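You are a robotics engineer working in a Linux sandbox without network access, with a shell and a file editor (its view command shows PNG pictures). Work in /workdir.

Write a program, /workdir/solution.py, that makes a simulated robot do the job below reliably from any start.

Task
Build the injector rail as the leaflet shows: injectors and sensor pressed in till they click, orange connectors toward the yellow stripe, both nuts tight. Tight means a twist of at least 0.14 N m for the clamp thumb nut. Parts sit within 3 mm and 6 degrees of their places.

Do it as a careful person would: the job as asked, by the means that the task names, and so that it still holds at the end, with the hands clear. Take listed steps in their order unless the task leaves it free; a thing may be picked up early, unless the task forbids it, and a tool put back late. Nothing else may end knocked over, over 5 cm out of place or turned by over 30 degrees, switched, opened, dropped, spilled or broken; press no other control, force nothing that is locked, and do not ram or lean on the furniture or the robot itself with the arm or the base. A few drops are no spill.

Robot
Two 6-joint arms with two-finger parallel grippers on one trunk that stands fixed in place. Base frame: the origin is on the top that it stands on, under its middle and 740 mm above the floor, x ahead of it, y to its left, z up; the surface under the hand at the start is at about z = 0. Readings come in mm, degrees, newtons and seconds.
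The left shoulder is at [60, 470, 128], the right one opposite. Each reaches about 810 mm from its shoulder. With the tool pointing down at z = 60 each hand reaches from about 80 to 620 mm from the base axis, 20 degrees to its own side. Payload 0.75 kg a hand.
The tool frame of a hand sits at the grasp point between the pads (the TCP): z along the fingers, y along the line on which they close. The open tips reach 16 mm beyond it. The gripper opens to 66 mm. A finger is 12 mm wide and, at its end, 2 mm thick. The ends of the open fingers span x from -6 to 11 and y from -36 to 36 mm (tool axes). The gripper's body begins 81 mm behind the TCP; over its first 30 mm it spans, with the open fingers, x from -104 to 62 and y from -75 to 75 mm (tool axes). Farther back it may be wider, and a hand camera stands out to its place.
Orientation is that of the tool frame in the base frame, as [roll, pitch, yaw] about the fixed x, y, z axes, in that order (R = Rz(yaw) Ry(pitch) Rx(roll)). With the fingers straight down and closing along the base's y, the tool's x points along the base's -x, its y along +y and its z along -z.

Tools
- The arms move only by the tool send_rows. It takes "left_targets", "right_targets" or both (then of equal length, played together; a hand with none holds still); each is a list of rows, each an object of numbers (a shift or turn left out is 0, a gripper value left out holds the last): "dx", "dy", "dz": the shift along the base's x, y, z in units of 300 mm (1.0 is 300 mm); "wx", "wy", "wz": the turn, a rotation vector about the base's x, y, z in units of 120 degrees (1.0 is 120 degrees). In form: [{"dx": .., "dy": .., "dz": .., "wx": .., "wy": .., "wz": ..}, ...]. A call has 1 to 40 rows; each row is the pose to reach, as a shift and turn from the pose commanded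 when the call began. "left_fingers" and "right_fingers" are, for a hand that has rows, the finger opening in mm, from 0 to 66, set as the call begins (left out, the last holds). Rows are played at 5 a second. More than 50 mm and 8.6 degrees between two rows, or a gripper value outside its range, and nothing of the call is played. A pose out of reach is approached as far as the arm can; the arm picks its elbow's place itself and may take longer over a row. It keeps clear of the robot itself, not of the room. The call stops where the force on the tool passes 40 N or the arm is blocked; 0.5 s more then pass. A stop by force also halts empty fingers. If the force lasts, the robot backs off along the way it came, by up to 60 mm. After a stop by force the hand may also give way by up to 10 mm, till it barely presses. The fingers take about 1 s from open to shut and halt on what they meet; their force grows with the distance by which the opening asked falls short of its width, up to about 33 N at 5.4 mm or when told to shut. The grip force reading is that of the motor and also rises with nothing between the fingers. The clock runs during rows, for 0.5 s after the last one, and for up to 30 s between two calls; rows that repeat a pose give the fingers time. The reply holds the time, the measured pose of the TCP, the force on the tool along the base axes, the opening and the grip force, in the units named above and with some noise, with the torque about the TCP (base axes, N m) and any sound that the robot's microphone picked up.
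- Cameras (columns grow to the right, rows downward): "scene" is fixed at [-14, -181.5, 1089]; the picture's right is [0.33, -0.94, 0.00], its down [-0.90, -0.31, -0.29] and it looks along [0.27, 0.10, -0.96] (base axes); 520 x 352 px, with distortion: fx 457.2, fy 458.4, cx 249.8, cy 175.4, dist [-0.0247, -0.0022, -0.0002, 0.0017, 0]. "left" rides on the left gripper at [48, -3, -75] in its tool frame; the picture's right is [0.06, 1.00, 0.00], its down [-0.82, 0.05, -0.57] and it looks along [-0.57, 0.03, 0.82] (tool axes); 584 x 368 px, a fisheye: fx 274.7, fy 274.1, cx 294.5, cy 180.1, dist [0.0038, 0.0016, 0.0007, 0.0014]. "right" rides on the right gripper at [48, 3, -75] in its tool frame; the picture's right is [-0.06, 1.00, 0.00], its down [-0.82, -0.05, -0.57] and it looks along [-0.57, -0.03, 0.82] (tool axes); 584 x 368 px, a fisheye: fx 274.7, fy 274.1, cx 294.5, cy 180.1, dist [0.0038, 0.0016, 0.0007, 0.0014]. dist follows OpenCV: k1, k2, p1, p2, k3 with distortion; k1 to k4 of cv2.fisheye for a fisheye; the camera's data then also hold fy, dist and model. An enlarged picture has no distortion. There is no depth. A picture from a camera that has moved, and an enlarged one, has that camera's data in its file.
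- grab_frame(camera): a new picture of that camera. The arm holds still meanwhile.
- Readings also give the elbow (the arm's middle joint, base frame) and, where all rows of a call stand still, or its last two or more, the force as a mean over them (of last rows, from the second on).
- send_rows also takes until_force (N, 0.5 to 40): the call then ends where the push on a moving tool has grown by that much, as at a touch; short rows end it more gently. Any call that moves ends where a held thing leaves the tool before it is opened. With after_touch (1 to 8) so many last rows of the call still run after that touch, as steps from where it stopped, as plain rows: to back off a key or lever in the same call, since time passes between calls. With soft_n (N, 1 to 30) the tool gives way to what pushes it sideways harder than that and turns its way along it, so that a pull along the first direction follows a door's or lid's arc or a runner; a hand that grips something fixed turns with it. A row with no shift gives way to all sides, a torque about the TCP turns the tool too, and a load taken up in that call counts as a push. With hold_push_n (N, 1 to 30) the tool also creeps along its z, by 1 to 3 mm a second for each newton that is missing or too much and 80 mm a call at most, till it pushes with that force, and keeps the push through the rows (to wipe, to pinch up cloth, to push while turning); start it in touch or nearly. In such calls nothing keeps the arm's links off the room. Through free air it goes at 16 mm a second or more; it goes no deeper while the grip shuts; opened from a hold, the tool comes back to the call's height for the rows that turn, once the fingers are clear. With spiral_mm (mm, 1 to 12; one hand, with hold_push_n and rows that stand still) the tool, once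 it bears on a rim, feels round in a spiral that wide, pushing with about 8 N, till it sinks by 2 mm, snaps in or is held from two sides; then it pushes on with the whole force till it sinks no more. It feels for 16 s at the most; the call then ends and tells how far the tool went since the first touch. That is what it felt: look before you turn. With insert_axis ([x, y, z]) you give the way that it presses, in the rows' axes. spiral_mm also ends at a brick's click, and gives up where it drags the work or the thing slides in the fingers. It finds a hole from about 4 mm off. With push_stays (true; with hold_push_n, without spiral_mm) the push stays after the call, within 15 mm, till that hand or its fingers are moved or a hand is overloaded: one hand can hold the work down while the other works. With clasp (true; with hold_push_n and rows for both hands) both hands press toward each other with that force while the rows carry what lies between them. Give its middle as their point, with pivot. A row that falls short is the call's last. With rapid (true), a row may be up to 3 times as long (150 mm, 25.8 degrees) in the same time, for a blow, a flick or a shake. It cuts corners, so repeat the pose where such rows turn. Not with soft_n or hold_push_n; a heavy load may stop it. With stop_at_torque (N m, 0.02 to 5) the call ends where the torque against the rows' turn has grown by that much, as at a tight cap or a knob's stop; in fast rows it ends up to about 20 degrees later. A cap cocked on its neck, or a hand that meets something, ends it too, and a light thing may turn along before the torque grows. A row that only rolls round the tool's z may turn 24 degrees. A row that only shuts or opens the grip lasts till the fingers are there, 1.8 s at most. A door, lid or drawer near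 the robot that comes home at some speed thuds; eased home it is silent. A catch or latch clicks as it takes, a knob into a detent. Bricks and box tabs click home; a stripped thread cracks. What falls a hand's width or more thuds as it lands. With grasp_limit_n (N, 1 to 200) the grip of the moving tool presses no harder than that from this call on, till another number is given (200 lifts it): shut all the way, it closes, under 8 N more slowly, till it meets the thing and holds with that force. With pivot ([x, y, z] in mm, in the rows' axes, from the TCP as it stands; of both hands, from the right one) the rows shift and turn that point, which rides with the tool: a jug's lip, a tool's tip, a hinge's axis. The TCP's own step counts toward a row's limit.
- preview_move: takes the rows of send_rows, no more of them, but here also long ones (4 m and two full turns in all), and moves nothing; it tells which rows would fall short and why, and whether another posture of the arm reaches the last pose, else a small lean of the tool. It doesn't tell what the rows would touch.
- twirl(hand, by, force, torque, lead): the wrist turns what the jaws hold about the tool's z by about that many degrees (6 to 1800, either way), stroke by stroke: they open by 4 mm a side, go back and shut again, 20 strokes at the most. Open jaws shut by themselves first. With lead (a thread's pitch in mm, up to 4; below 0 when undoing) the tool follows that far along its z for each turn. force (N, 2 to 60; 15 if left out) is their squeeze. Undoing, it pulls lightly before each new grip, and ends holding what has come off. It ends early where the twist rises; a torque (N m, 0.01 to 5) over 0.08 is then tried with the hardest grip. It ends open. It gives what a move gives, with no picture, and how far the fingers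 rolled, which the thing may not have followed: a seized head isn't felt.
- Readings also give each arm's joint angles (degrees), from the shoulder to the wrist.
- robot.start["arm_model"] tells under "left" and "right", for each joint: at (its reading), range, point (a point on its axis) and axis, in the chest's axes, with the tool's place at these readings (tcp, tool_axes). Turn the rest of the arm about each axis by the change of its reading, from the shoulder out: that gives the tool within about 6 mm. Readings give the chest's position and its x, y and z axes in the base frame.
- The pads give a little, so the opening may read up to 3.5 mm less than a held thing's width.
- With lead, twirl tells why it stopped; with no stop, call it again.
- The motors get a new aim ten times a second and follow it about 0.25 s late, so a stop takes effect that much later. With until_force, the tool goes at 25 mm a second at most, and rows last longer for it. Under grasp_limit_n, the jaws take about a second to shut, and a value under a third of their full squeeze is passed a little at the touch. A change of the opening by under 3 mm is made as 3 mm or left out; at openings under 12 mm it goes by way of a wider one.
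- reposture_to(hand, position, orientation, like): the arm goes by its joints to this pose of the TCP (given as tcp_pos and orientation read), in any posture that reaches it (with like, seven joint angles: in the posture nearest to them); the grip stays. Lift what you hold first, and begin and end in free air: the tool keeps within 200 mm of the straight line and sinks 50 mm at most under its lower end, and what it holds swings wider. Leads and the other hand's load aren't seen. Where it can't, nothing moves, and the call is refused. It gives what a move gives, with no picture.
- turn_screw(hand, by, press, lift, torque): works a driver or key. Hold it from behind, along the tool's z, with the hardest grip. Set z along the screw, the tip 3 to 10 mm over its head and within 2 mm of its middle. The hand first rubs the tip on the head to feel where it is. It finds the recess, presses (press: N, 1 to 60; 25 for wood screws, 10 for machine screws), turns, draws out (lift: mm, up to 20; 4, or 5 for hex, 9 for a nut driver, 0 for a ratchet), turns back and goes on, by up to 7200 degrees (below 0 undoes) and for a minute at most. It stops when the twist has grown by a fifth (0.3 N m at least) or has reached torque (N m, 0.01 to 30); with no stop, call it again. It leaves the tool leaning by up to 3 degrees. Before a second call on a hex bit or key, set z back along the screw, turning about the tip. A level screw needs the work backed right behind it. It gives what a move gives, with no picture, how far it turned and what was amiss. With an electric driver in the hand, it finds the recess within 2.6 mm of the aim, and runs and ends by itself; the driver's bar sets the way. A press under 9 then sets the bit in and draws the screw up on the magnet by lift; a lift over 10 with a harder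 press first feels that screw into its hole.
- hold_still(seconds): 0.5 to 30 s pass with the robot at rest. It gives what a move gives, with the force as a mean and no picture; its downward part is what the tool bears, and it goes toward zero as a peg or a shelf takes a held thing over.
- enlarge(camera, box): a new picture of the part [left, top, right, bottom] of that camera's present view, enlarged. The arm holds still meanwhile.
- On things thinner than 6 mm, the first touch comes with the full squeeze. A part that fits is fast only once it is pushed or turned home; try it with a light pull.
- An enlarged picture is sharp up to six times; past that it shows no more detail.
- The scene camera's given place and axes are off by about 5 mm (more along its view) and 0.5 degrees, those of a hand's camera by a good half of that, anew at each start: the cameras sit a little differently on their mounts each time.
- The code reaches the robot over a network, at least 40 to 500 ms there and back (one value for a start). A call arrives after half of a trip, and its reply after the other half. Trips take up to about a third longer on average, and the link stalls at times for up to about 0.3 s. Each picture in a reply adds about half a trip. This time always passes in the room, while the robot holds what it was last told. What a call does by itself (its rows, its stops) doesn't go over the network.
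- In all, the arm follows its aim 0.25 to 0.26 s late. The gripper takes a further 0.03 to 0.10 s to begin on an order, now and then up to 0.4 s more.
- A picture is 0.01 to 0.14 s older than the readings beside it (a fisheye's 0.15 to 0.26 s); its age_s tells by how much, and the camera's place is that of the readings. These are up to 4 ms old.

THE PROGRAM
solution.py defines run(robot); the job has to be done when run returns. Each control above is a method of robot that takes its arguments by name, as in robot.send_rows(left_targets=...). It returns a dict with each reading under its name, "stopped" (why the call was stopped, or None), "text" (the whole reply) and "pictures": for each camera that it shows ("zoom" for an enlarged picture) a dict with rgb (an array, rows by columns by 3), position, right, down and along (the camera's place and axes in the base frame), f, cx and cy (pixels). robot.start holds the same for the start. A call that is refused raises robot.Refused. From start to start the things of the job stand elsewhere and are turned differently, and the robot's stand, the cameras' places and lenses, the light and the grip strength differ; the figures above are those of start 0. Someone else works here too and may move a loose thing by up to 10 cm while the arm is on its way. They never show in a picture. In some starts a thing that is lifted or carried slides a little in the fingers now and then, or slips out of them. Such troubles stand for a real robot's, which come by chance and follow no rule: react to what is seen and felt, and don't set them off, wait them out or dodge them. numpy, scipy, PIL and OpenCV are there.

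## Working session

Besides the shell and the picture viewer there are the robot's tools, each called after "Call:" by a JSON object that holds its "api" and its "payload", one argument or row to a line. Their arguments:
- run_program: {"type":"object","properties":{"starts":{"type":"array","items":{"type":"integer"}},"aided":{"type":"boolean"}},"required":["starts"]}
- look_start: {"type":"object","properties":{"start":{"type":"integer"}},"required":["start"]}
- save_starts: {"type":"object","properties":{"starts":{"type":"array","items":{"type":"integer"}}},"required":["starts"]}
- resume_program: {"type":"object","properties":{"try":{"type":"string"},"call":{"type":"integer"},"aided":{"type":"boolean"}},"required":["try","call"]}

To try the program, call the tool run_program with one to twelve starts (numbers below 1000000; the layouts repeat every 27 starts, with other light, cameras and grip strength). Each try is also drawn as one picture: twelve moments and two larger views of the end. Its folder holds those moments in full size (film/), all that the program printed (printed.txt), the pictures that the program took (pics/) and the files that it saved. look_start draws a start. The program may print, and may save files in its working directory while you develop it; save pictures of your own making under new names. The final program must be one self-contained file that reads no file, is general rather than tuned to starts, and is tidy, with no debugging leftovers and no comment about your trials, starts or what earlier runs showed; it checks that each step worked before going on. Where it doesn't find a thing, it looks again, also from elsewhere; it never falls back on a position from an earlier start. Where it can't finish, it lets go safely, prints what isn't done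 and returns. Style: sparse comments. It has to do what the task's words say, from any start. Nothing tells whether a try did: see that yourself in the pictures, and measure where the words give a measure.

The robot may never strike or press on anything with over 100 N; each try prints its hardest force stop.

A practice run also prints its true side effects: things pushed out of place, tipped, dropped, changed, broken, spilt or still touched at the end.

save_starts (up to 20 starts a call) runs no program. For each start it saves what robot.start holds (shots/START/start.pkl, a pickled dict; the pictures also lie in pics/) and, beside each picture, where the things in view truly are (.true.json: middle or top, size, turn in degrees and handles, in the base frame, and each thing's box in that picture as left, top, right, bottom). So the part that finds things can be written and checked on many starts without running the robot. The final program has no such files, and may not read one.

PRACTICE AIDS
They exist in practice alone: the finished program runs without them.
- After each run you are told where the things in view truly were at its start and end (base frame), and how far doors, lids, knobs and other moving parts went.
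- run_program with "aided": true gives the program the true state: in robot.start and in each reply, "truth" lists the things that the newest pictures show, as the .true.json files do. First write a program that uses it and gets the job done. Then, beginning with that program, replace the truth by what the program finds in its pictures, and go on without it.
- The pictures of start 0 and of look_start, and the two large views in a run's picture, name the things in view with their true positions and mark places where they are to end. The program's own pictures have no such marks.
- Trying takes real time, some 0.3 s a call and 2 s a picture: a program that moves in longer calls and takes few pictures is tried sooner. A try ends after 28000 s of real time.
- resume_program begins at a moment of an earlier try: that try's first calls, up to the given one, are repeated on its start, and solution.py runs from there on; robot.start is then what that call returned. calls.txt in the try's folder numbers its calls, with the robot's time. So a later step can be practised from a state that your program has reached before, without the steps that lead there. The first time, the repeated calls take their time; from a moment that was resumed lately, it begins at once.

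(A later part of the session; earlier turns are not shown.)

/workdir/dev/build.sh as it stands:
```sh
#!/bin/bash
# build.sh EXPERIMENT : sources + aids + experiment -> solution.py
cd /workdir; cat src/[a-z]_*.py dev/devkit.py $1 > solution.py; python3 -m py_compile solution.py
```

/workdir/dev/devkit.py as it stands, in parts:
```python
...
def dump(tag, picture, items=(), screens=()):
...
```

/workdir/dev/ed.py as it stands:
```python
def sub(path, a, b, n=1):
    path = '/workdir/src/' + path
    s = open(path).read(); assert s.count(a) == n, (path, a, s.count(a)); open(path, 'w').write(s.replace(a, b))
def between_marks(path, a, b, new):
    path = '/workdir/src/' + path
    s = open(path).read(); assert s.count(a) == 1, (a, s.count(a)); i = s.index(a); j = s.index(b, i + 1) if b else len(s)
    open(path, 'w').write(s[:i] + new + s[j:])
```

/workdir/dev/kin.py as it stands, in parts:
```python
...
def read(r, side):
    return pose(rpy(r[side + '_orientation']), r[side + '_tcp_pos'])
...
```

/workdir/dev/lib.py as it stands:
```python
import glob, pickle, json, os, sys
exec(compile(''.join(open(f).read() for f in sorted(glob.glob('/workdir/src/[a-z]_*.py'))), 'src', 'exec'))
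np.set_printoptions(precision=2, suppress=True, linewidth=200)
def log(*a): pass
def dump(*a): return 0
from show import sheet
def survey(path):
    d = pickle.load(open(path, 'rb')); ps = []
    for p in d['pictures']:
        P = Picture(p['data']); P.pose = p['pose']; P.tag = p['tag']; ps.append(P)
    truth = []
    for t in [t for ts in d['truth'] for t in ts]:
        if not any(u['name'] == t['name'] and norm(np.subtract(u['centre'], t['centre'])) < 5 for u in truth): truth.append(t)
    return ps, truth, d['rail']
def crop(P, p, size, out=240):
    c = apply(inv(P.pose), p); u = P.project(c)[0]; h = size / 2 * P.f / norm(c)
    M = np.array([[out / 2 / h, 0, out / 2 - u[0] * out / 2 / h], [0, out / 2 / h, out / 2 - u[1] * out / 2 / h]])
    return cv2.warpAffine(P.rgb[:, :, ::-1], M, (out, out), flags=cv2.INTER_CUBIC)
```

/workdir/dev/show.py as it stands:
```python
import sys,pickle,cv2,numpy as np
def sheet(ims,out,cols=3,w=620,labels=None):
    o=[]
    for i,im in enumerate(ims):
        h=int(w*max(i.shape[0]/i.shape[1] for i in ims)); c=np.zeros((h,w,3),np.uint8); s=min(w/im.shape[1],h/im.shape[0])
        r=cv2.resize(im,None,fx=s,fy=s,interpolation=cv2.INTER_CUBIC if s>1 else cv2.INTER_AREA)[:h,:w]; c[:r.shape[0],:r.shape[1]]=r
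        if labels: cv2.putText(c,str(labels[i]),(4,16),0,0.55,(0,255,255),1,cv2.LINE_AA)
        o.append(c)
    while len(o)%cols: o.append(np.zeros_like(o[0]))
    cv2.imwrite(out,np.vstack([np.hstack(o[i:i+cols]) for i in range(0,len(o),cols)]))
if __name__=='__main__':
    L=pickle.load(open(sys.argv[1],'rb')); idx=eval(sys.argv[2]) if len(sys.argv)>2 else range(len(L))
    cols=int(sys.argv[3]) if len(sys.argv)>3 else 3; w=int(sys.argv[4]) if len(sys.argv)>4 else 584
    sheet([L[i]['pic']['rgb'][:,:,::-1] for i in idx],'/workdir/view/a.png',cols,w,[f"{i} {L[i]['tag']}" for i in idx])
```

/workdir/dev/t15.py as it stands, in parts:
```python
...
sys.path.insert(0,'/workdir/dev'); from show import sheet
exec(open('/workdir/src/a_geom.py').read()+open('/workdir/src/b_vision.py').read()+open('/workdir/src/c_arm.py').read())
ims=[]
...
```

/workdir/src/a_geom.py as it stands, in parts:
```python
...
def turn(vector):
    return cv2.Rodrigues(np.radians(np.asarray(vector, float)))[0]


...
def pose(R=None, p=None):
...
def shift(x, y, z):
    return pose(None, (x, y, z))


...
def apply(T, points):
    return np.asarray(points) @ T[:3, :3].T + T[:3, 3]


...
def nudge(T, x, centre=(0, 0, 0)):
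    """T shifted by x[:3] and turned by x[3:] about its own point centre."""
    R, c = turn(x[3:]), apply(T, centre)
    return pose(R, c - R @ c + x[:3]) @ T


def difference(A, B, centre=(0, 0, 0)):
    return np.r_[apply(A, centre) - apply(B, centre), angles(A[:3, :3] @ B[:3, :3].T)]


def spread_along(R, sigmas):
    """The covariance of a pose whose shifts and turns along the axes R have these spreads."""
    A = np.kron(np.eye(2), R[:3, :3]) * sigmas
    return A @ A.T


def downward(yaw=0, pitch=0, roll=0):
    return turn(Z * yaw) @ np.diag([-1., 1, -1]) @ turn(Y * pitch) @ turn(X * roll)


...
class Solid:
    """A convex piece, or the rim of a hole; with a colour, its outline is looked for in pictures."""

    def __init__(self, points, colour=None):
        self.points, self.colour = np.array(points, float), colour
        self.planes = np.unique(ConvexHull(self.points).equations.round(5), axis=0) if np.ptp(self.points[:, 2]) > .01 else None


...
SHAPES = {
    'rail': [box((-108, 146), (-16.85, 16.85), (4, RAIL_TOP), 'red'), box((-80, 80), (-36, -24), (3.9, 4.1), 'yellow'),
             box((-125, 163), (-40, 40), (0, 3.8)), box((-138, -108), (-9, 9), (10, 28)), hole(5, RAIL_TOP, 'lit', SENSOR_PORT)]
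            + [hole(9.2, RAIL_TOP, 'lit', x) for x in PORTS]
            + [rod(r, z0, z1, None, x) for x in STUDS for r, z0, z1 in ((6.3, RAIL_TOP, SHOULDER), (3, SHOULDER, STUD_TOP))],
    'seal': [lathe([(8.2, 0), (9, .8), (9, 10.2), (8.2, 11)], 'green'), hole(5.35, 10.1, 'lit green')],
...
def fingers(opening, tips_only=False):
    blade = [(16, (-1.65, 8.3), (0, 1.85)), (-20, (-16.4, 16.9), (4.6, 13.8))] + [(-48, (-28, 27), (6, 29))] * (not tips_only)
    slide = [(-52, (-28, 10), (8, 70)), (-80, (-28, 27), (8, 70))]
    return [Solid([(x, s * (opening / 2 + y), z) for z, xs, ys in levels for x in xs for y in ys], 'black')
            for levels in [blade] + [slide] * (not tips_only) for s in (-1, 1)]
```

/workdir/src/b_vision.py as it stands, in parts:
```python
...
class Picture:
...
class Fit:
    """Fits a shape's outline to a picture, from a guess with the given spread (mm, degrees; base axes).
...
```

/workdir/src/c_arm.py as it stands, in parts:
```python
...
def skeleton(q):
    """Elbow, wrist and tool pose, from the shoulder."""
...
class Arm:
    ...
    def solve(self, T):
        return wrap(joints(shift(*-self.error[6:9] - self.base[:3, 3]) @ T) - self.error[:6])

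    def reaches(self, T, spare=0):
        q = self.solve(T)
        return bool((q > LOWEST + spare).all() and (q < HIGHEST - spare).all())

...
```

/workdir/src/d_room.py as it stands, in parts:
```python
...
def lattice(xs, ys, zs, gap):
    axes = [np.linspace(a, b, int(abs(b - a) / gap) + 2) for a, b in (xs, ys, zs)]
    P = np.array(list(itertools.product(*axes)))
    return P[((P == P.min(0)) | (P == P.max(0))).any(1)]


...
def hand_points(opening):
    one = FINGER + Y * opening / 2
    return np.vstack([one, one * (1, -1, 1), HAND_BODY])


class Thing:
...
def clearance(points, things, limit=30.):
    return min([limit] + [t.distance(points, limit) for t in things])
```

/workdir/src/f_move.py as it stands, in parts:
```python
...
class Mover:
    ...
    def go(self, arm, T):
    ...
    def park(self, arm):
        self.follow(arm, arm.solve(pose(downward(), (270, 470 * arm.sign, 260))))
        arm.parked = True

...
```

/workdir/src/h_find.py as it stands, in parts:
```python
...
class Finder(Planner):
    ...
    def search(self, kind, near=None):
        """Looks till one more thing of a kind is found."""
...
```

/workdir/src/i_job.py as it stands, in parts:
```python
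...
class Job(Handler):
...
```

View /workdir/view/a.png

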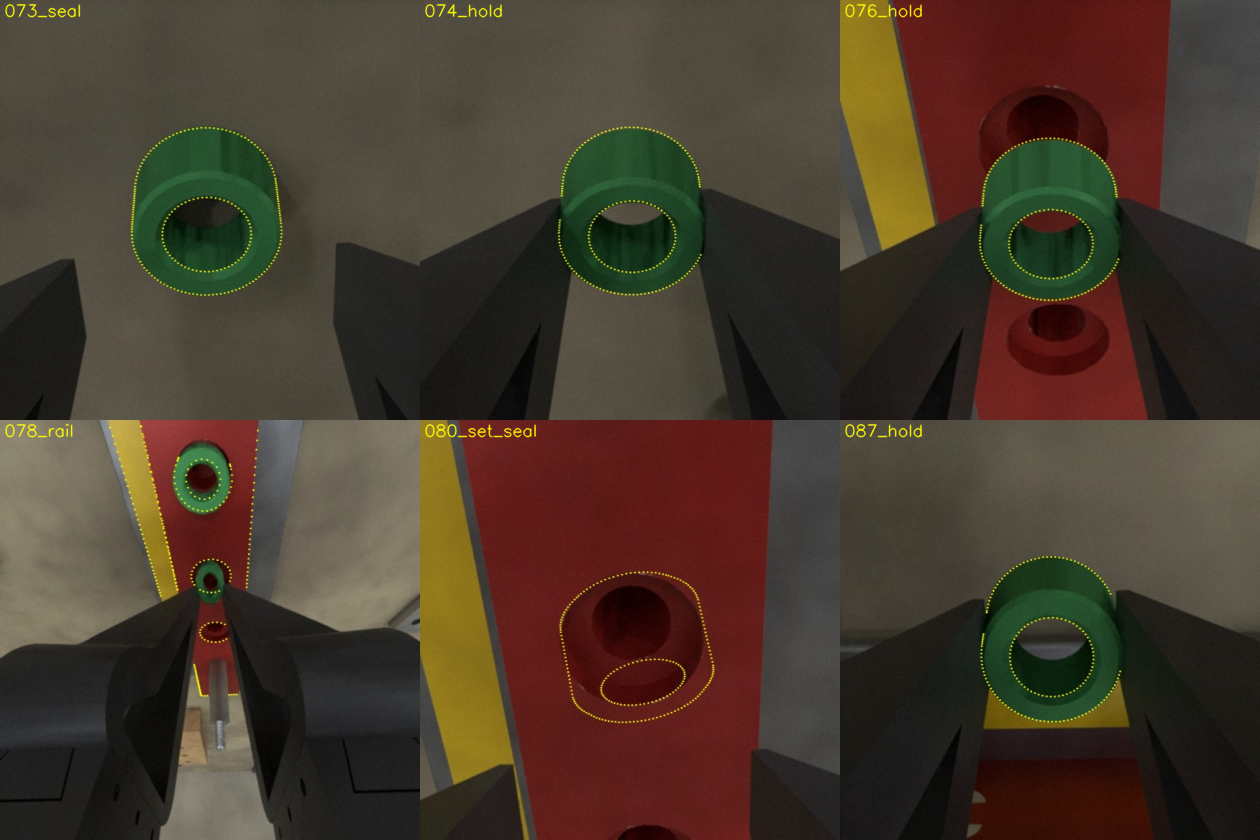

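```bash
cd /workdir/dev; cat > t1.py <<'E'
from lib import *
import re
for run in sorted(glob.glob('../runs/048*')):
    L = open(run + '/out.txt').read().split('\n'); step = ''; first = False
    for l in L:
        if l.startswith('====='): step = l
        if 'gripped' in l: first = True; op = float(re.search(r'open ([\d.]+)', l)[1])
        m = re.match(r'  #(\d+) hold \S+ \d+ \[(.*?)\]', l)
        if m and 'seal' in step and first:
            first = False
            d = pickle.load(open(run + '/dbg/%03d_hold.pkl' % int(m[1]), 'rb')); P = Picture(d['data']); P.pose = d['pose']
            tool = d['screens'][0]; T = nudge(d['items'][0], -np.array(m[2].split(), float), Z * 8); hold = inv(tool) @ T
            best = []
            for sx in np.arange(.98, 1.13, .02):
                for sy in np.arange(.88, 1.03, .02):
                    sq = inv(hold) @ pose(np.diag([sx, sy, 1]), (hold[0, 3] * (1 - sx), 0, 0)) @ hold
                    shape = [Solid(apply(sq, s.points), s.colour) for s in SHAPES['seal']]
                    f = Fit(shape, T, P, [(fingers(op), tool)], 3, spread_along(tool, (1, .3, .01, .15, .15, .2)), Z * 8, slack=.1)
                    best.append((f.score, sx, sy))
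            best.sort(reverse=True); print(run[-10:], m[1], op, np.array(best[:3]).ravel())
E
python3 t1.py
```

```text
048_start0 53 16.3 [0.81 1.02 0.92 0.81 1.   0.94 0.81 1.   0.92]
048_start0 64 14.4 [0.85 1.   0.88 0.84 1.02 0.88 0.72 1.   0.9 ]Traceback (most recent call last):
  File "/workdir/dev/t1.py", line 17, in <module>
    shape = [Solid(apply(sq, s.points), s.colour) for s in SHAPES['seal']]
             ~~~~~^^^^^^^^^^^^^^^^^^^^^^^^^^^^^^^
  File "src", line 95, in __init__
  File "scipy/spatial/_qhull.pyx", line 2492, in scipy.spatial._qhull.ConvexHull.__init__
  File "scipy/spatial/_qhull.pyx", line 356, in scipy.spatial._qhull._Qhull.__init__
scipy.spatial._qhull.QhullError: QH6154 Qhull precision error: Initial simplex is flat (facet 1 is coplanar with the interior point)

While executing:  | qhull i Qt
Options selected for Qhull 2020.2.r 2020/08/31:
  run-id 665120143  incidence  Qtriangulate  _pre-merge  _zero-centrum
  _max-width 10  Error-roundoff 1.4e-14  _one-merge 9.8e-14
  _near-inside 4.9e-13  Visible-distance 2.8e-14  U-max-coplanar 2.8e-14
  Width-outside 5.6e-14  _wide-facet 1.7e-13  _maxoutside 1.1e-13

The input to qhull appears to be less than 3 dimensional, or a
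computation has overflowed.

Qhull could not construct a clearly convex simplex from points:
- p10(v4): -0.042   4.7    10
- p30(v3): -0.041  -4.7    10
- p0(v2):   5.2 -0.001    10
- p20(v1):  -5.3 0.00018    10

The center point is coplanar with a facet, or a vertex is coplanar
with a neighboring facet.  The maximum round off error for
computing distances is 1.4e-14.  The center point, facets and distances
to the center point are as follows:

center point -0.04162 -0.0004319    10.09

facet p30 p0 p20 distance= 1.8e-15
facet p10 p0 p20 distance= 1.8e-15
facet p10 p30 p20 distance= -1.8e-15
facet p10 p30 p0 distance= -1.8e-15

These points either have a maximum or minimum x-coordinate, or
they maximize the determinant for k coordinates.  Trial points
are first selected from points that maximize a coordinate.

The min and max coordinates for each dimension are:
  0:    -5.289     5.206  difference= 10.5
  1:    -4.708     4.708  difference= 9.416
  2:     10.07     10.11  difference= 0.04409

If the input should be full dimensional, you have several options that
may determine an initial simplex:
  - use 'QJ'  to joggle the input and make it full dimensional
  - use 'QbB' to scale the points to the unit cube
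  - use 'QR0' to randomly rotate the input for different maximum points
  - use 'Qs'  to search all points for the initial simplex
  - use 'En'  to specify a maximum roundoff error less than 1.4e-14.
  - trace execution with 'T3' to see the determinant for each point.

If the input is lower dimensional:
  - use 'QJ' to joggle the input and make it full dimensional
  - use 'Qbk:0Bk:0' to delete coordinate k from the input.  You should
    pick the coordinate with the least range.  The hull will have the
    correct topology.
  - determine the flat containing the points, rotate the points
    into a coordinate plane, and delete the other coordinates.
  - add one or more points to make the input full dimensional.
```

```bash
cd /workdir/dev; python3 - <<'E'
from ed import *
sub('a_geom.py', """    def __init__(self, points, colour=None):
        self.points, self.colour = np.array(points, float), colour
        self.planes = np.unique(ConvexHull(self.points).equations.round(5), axis=0) if np.ptp(self.points[:, 2]) > .01 else None
""", """    def __init__(self, points, colour=None):
        self.points, self.colour = np.array(points, float), colour
        self.planes = None if colour in ('lit', 'lit green') else np.unique(ConvexHull(self.points).equations.round(5), axis=0)
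""")
E
python3 t1.py
```

```text
048_start0 53 16.3 [0.81 1.02 0.92 0.81 1.   0.94 0.81 1.   0.92]
048_start0 64 14.4 [0.85 1.   0.88 0.84 1.02 0.88 0.72 1.   0.9 ]
048_start0 74 16.6 [0.88 1.02 1.   0.82 1.02 0.98 0.79 1.   1.  ]
048_start0 87 16.3 [0.91 1.   0.94 0.88 1.   0.96 0.87 1.02 0.94]
048_start0 96 16.3 [0.84 0.98 0.94 0.84 1.   0.94 0.79 1.   0.92]
048_start0 99 16.3 [0.82 1.   0.94 0.72 1.   0.96 0.72 1.   0.92]
048_start1 43 16.5 [0.79 1.02 0.92 0.74 1.   0.92 0.74 1.02 0.9 ]
048_start1 52 14.5 [0.84 1.   0.88 0.83 1.02 0.88 0.79 1.   0.9 ]
048_start1 61 14.5 [0.77 1.04 0.88 0.68 1.02 0.88 0.61 1.04 0.9 ]
048_start1 70 16.5 [0.97 1.   0.94 0.92 1.   0.92 0.84 1.02 0.92]
048_start2 46 16.4 [0.79 1.02 0.94 0.7  1.02 0.92 0.69 1.   0.94]
048_start2 56 16.8 [0.8  1.02 0.94 0.74 1.   0.96 0.71 1.02 0.96]
048_start2 65 16.0 [0.78 1.02 0.94 0.78 1.   0.94 0.75 1.   0.96]
048_start2 74 14.1 [0.58 0.98 0.88 0.54 0.98 0.9  0.51 0.98 0.92]
048_start2 77 16.4 [0.78 1.02 0.98 0.7  1.02 0.96 0.68 1.02 1.  ]
048_start3 43 16.2 [0.8  1.   0.92 0.75 1.   0.94 0.74 1.02 0.9 ]
048_start3 49 16.2 [0.8  1.   0.94 0.8  1.02 0.94 0.78 1.   0.96]
048_start3 59 16.2 [0.84 1.02 0.94 0.82 1.   0.94 0.81 1.   0.96]
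```

```bash
cd /workdir; cat > dev/x9.py <<'E'
def run(robot):
    J = Job(robot); arm = J.arms[0]; rng = np.random.default_rng(1); out = []
    J.park(J.arms[1]); J.go(arm, pose(downward(-45), (260, 280, 150)))
    def preview(T):
        n = 6; q1 = arm.solve(T); path = [arm.aim + (q1 - arm.aim) * k / n for k in range(1, n + 1)]
        start = skeleton(arm.aim)[2]
        rows = [dict(zip(('dx', 'dy', 'dz', 'wx', 'wy', 'wz'), (difference(skeleton(q)[2], start) / np.repeat((300, 120), 3)).tolist())) for q in path]
        return robot.preview_move(left_targets=rows)['text']
    while len(out) < 520:
        centre = (60, 470) if len(out) < 380 else (0, 0)
        r, a = rng.uniform(95, 230), rng.uniform(-100, 20) if centre[1] else rng.uniform(-20, 100)
        T = pose(turn(Z * rng.uniform(0, 360)) @ downward(0, rng.choice([0, 0, 12, -12, 24, -24, 45, -45])), np.r_[centre, rng.choice([20, 20, 20, 45, 80, 140])] + turn(Z * a) @ X * r)
        if arm.reaches(T, 2): out.append((T, arm.solve(T), preview(T)))
    _pk.dump(out, open('previews.pkl', 'wb'))
    J.park(arm)
E
dev/build.sh dev/x9.py
```

```text
(no output)
```

Call:
{"api": "run_program", "payload": {
  "starts": [15],
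  "aided": true
}}

```text
start 15: the program ran to its end; ended at 41 s after 523 calls; force stops 0; side effects: none; picture: runs/050_start15/film.png
truly, at the start (base frame, mm): injector rail body middle [280.0, -42.0, 45.0], turned -90.0 degrees; injector seal middle [89.0, 207.0, 6.0], turned 158.0 degrees; injector seal middle [400.0, 319.0, 6.0], turned 29.0 degrees; injector seal middle [194.0, 39.0, 6.0], turned 57.0 degrees; injector seal middle [379.0, 84.0, 6.0], turned -118.0 degrees; clamp bar middle [236.0, -240.0, 4.0], turned -5.0 degrees; gas injector middle [221.0, 241.0, 10.0], turned 170.0 degrees; gas injector middle [375.0, -25.0, 10.0], turned -164.0 degrees; gas injector middle [476.0, 249.0, 10.0], turned -163.0 degrees; gas injector middle [177.0, -76.0, 10.0], turned -24.0 degrees; clamp thumb nut middle [466.0, -371.0, 8.0], turned 101.0 degrees; clamp thumb nut middle [174.0, -148.0, 8.0], turned -41.0 degrees; pressure sensor middle [87.0, -228.0, 11.0], turned 112.0 degrees; injector block middle [315.0, 250.0, 16.0], turned -90.0 degrees; leaflet middle [529.0, -125.0, 133.0], turned -88.0 degrees; sensor block middle [360.0, -360.0, 10.0], turned -90.0 degrees
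truly, at the end (base frame, mm): injector rail body middle [280.0, -42.0, 45.0], turned -90.0 degrees; injector seal middle [89.0, 207.0, 6.0], turned 158.0 degrees; injector seal middle [400.0, 319.0, 6.0], turned 29.0 degrees; injector seal middle [194.0, 39.0, 6.0], turned 57.0 degrees; injector seal middle [379.0, 84.0, 6.0], turned -118.0 degrees; clamp bar middle [236.0, -240.0, 4.0], turned -5.0 degrees; gas injector middle [221.0, 241.0, 10.0], turned 170.0 degrees; gas injector middle [375.0, -25.0, 10.0], turned -164.0 degrees; gas injector middle [476.0, 249.0, 10.0], turned -163.0 degrees; gas injector middle [177.0, -76.0, 10.0], turned -24.0 degrees; clamp thumb nut middle [466.0, -371.0, 8.0], turned 101.0 degrees; clamp thumb nut middle [174.0, -148.0, 8.0], turned -41.0 degrees; pressure sensor middle [87.0, -228.0, 11.0], turned 112.0 degrees; sensor block middle [360.0, -360.0, 10.0], turned -90.0 degrees; injector block middle [315.0, 250.0, 16.0], turned -90.0 degrees
```

```bash
cd /workdir/dev; cat > t2.py <<'E'
from lib import *
import collections, re
D = pickle.load(open('../runs/050_start15/previews.pkl', 'rb'))
bad = np.array(['row 6' in t and 'no clear posture' in t for _, _, t in D])
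print(collections.Counter((i >= 380, re.sub(r'[-\d.]+', '', t.split(';')[0])[:70], b) for i, ((_, _, t), b) in enumerate(zip(D, bad))).most_common(20))
res = []
for hx, hy, z0, R, H in itertools.product((20, 30, 40, 50), (60, 70, 78), (-60, -74, -85), (90, 100, 105, 110, 115, 120), (110, 120, 130, 140, 160, 200)):
    B = lattice((-hx, hx), (-hy, hy), (-112, z0), 20)
    P = np.array([apply(T, B) for T, _, _ in D[:380]])
    hit = ((np.hypot(P[..., 0] - 60, P[..., 1] - 470) < R) & (P[..., 2] < H)).any(1)
    res.append((5 * (bad[:380] & ~hit).sum() + (hit & ~bad[:380]).sum(), (bad[:380] & ~hit).sum(), (hit & ~bad[:380]).sum(), hx, hy, z0, R, H))
print(bad[:380].sum()); print(np.array(sorted(res)[:8]))
pole = Thing('pole', np.eye(4)); foot = Thing('foot', shift(60, 470, 0))
for i, ((T, q, t), b) in enumerate(zip(D, bad)):
    g = clearance(apply(T, hand_points(66)), [pole, foot], 60)
    if b and g > 1.5: print(i, q, '%.0f' % g, '%.0f' % np.hypot(T[0, 3] - 60, T[1, 3] - 470), T[2, 3], T[:3, 2], t[t.rfind('short by'):][:24])
E
python3 t2.py | cut -c1-600 | head -70
```

```text
[((False, 'every row is in reach', np.False_), 208), ((True, 'every row is in reach', np.False_), 123), ((False, "left hand would fall short: row  (row : the arm would meet the robot's", np.True_), 76), ((False, 'left hand would fall short: row ,  (row : the arm would meet the robot', np.False_), 68), ((False, 'left hand would fall short: row , ,  (row : the arm would meet the rob', np.False_), 16), ((False, 'left hand would fall short: row  (row : joint  at its end ( is at the ', np.False_), 12), ((True, "left hand would fall short: row  (row : the arm would meet the robot's", np.True_), 8), 
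76
[[129   3 114  20  70 -60 120 160]
 [129   3 114  30  78 -60 110 160]
 [130   2 120  30  70 -60 115 160]
 [132   2 122  30  70 -74 120 160]
 [134   5 109  30  60 -60 115 160]
 [135   2 125  30  70 -60 120 160]
 [135   2 125  30  78 -60 115 160]
 [137   4 117  30  60 -60 120 160]]
12 [-105.83  -29.12  147.77    4.62   72.57   19.89] 24 132 80.0 [ 0.13  0.16 -0.98] short by 11.0 mm and 4.0
25 [-25.7  -13.4  153.82  29.92  51.15  51.4 ] 15 174 20.0 [ 0.06  0.4  -0.91] short by 19.0 mm and 6.0
26 [-55.88 -22.73 156.65   0.    46.08 -95.38] 5 156 20.0 [ 0.  0. -1.] short by 20.0 mm and 9.0
28 [ -2.81 -26.51 154.05  14.99  49.5   99.45] 22 176 45.0 [ 0.08  0.19 -0.98] short by 8.0 mm and 2.0 
31 [-96.53 -21.53 156.94  17.13  44.59 -96.16] 10 166 20.0 [ 0.2  -0.05 -0.98] short by 10.0 mm and 2.0
41 [ -8.71 -25.56 158.6    0.    46.97 -18.24] 14 144 20.0 [ 0.  0. -1.] short by 7.0 mm and 2.0 
53 [ -4.12 -18.64 154.69 -13.51  50.73 -51.21] 3 153 20.0 [-0.12 -0.17 -0.98] short by 27.0 mm and 15.
54 [ -16.83   -9.97  150.42   21.37   57.65 -145.23] 8 158 20.0 [-0.17  0.37 -0.91] short by 10.0 mm and 6.0
57 [  -7.45   -7.34  147.6     9.8    62.55 -164.48] 8 141 20.0 [-0.35  0.2  -0.91] short by 35.0 mm and 285
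70 [-92.99 -25.46 158.53   0.    46.93  36.61] 4 144 20.0 [ 0.  0. -1.] short by 30.0 mm and 11.
92 [ -4.   -27.03 153.35   0.    53.68 124.54] 18 159 45.0 [ 0.  0. -1.] short by 11.0 mm and 4.0
108 [ -73.56  -24.23  147.29    5.96   80.3  -167.66] 10 106 80.0 [-0.01  0.41 -0.91] short by 26.0 mm and 21.
111 [ 13.5  -14.26 150.89  -8.79  53.42 -30.32] 13 159 20.0 [-0.13 -0.16 -0.98] short by 10.0 mm and 4.0
112 [-23.18 -10.61 151.08 -24.94  55.3  138.71] 15 167 20.0 [-0.33 -0.23 -0.91] short by 9.0 mm and 5.0 
118 [-67.3  -24.   147.13 -13.57  77.43 -28.89] 17 126 80.0 [-0.34  0.22 -0.91] short by 15.0 mm and 2.0
135 [ -90.21   -5.42  160.04   65.62   50.9  -146.49] 22 211 20.0 [ 0.71  0.02 -0.71] short by 7.0 mm and 4.0 
136 [ -64.5   -24.45  162.58  -35.71   28.75 -106.7 ] 9 198 20.0 [-0.13 -0.39 -0.91] short by 20.0 mm and 13.
151 [-120.69  -35.6   163.81   62.41   40.29   80.02] 12 224 80.0 [ 0.28 -0.65 -0.71] short by 6.0 mm and 43.0
159 [-111.51  -16.74  149.86   21.23   63.57   40.53] 11 155 45.0 [ 0.39  0.11 -0.91] short by 14.0 mm and 10.
198 [ -10.06   -8.06  148.39   10.52   62.29 -163.35] 4 138 20.0 [-0.34  0.22 -0.91] short by 36.0 mm and 294
211 [-53.22 -18.19 142.53  11.22  77.39  23.27] 43 144 80.0 [-0.06  0.4  -0.91] short by 5.0 mm and 1.0 
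213 [ -32.21  -20.28  154.81    0.     45.47 -109.47] 13 166 20.0 [ 0.  0. -1.] short by 17.0 mm and 11.
217 [-92.68 -20.12 154.69   0.    45.43  49.64] 15 167 20.0 [ 0.  0. -1.] short by 11.0 mm and 4.0
221 [ -86.38  -24.61  152.75   11.     59.7  -133.78] 7 144 45.0 [ 0.16  0.14 -0.98] short by 13.0 mm and 6.0
223 [ 26.58 -18.35 147.94 -10.24  59.04 138.79] 24 168 45.0 [-0.06 -0.2  -0.98] short by 7.0 mm and 2.0 
231 [-20.23  -7.93 163.03 -71.09  48.12 -34.27] 13 211 20.0 [-0.19 -0.68 -0.71] short by 19.0 mm and 23.
232 [  0.74 -21.86 157.19  16.81  45.96  77.97] 6 160 20.0 [-0.    0.21 -0.98] short by 31.0 mm and 6.0
233 [ -90.08  -21.75  160.73   35.51   44.12 -110.41] 7 171 20.0 [ 0.4  -0.04 -0.91] short by 16.0 mm and 4.0
238 [-32.76 -37.   158.98   0.    58.02  37.73] 4 122 45.0 [ 0.  0. -1.] short by 32.0 mm and 4.0
243 [ 23.01 -11.87 152.35 -31.41  49.61 -54.63] 23 188 20.0 [ 0.07 -0.4  -0.91] short by 8.0 mm and 6.0 
257 [ -59.99  -18.01  154.18   14.58   49.51 -123.04] 9 160 20.0 [ 0.13  0.17 -0.98] short by 16.0 mm and 9.0
261 [ 36.6   -6.62 146.79 -15.73  60.69 154.73] 13 158 20.0 [-0.12 -0.39 -0.91] short by 17.0 mm and 5.0
264 [ 45.75 -17.88 157.76 -32.37  48.71 121.98] 9 167 20.0 [ 0.25 -0.32 -0.91] short by 36.0 mm and 6.0
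266 [-120.22  -11.21  146.36   31.27   80.93 -148.82] 24 154 80.0 [ 0.69  0.16 -0.71] short by 3.0 mm and 4.0 
272 [-84.52 -16.29 152.72 -14.36  49.56 -55.32] 14 167 20.0 [-0.2   0.07 -0.98] short by 8.0 mm and 1.0 
278 [-15.71 -21.42 155.69   0.    45.74  31.9 ] 18 161 20.0 [ 0.  0. -1.] short by 6.0 mm and 0.0 
279 [-89.44 -22.05 156.15   0.    45.9   70.05] 6 158 20.0 [ 0.  0. -1.] short by 24.0 mm and 11.
290 [-39.17 -20.62 156.26 -17.19  44.41  96.39] 13 170 20.0 [-0.11 -0.17 -0.98] short by 18.0 mm and 8.0
294 [-12.65 -26.19 153.84 -14.58  47.98  73.49] 27 181 45.0 [ 0.05 -0.2  -0.98] short by 3.0 mm and 1.0 
299 [-20.76 -20.54 156.19 -16.78  40.17  76.07] 22 183 20.0 [ 0.02 -0.21 -0.98] short by 4.0 mm and 1.0 
320 [  -9.29  -23.31  155.05   28.49   56.73 -118.94] 17 165 45.0 [-0.01  0.41 -0.91] short by 28.0 mm and 14.
331 [-14.1  -30.73 162.82  13.07  40.   -53.79] 10 153 20.0 [ 0.18  0.1  -0.98] short by 25.0 mm and 8.0
333 [  2.25  -4.7  139.3  -18.58  87.32 161.28] 41 138 80.0 [-0.62 -0.34 -0.71] short by 17.0 mm and 19.
334 [-120.49   -8.67  154.2    37.76   69.57 -150.65] 10 153 45.0 [ 0.7   0.06 -0.71] short by 15.0 mm and 17.
342 [ -49.6   -18.73  154.77   16.05   47.49 -112.6 ] 12 166 20.0 [ 0.13  0.16 -0.98] short by 14.0 mm and 8.0
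345 [-123.56   -7.17  152.55   44.91   65.53 -145.43] 25 185 45.0 [ 0.7  -0.11 -0.71] short by 4.0 mm and 3.0 
350 [ 10.16 -28.07 161.31 -14.6   40.14  62.06] 11 160 20.0 [ 0.16 -0.14 -0.98] short by 26.0 mm and 2.0
355 [ 35.7   -9.73 150.17 -27.17  53.6  134.36] 24 180 20.0 [ 0.07 -0.4  -0.91] short by 9.0 mm and 2.0 
376 [-122.98  -16.14  156.29   32.97   47.91   59.01] 14 176 20.0 [ 0.37 -0.18 -0.91] short by 28.0 mm and 22.
474 [-107.45   12.67  120.44   33.41   45.61   81.23] 2 372 20.0 [ 0.34 -0.22 -0.91] short by 6.0 mm and 3.0 
492 [-88.39  13.28 119.48 -33.25  45.77 -81.78] 3 377 20.0 [-0.39 -0.12 -0.91] short by 20.0 mm and 4.0
```

```bash
cd /workdir/dev; cat > t2.py <<'E'
from lib import *
D = pickle.load(open('../runs/050_start15/previews.pkl', 'rb'))
bad = np.array(['meet the robot' in t for _, _, t in D])
res = []
for hx, hy, z0, R, H in itertools.product((20, 30, 40, 50), (60, 70, 78), (-50, -60, -74), (100, 105, 110, 115, 120, 125), (120, 140, 160, 200, 300)):
    B = lattice((-hx, hx), (-hy, hy), (-112, z0), 20)
    P = np.array([apply(T, B) for T, _, _ in D[:380]])
    hit = ((np.hypot(P[..., 0] - 60, P[..., 1] - 470) < R) & (P[..., 2] < H)).any(1)
    res.append((5 * (bad[:380] & ~hit).sum() + (hit & ~bad[:380]).sum(), (bad[:380] & ~hit).sum(), (hit & ~bad[:380]).sum(), hx, hy, z0, R, H))
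print(bad[:380].sum()); print(np.array(sorted(res)[:8]))
pole = Thing('pole', np.eye(4)); foot = Thing('foot', shift(60, 470, 0))
g = np.array([clearance(apply(T, hand_points(66)), [pole, foot], 60) for T, _, _ in D])
for a, b in ((0, 380), (380, 520)):
  for lim in (2, 10, 20, 25, 30, 35, 45): print(a, lim, (bad & (g > lim))[a:b].sum(), (~bad & (g < lim))[a:b].sum())
E
python3 t2.py | cut -c1-600 | head -70
```

```text
160
[[ 42   2  32  20  70 -50 120 160]
 [ 43   2  33  20  60 -60 125 160]
 [ 45   1  40  30  60 -74 125 160]
 [ 45   2  35  20  60 -50 125 160]
 [ 45   3  30  20  70 -60 120 160]
 [ 45   3  30  30  78 -60 110 160]
 [ 46   1  41  30  78 -50 110 160]
 [ 46   2  36  30  70 -60 115 160]]
0 2 54 21
0 10 34 31
0 20 12 56
0 25 4 72
0 30 2 91
0 35 2 104
0 45 0 136
380 2 4 6
380 10 2 16
380 20 2 26
380 25 1 31
380 30 1 39
380 35 1 48
380 45 1 62
```

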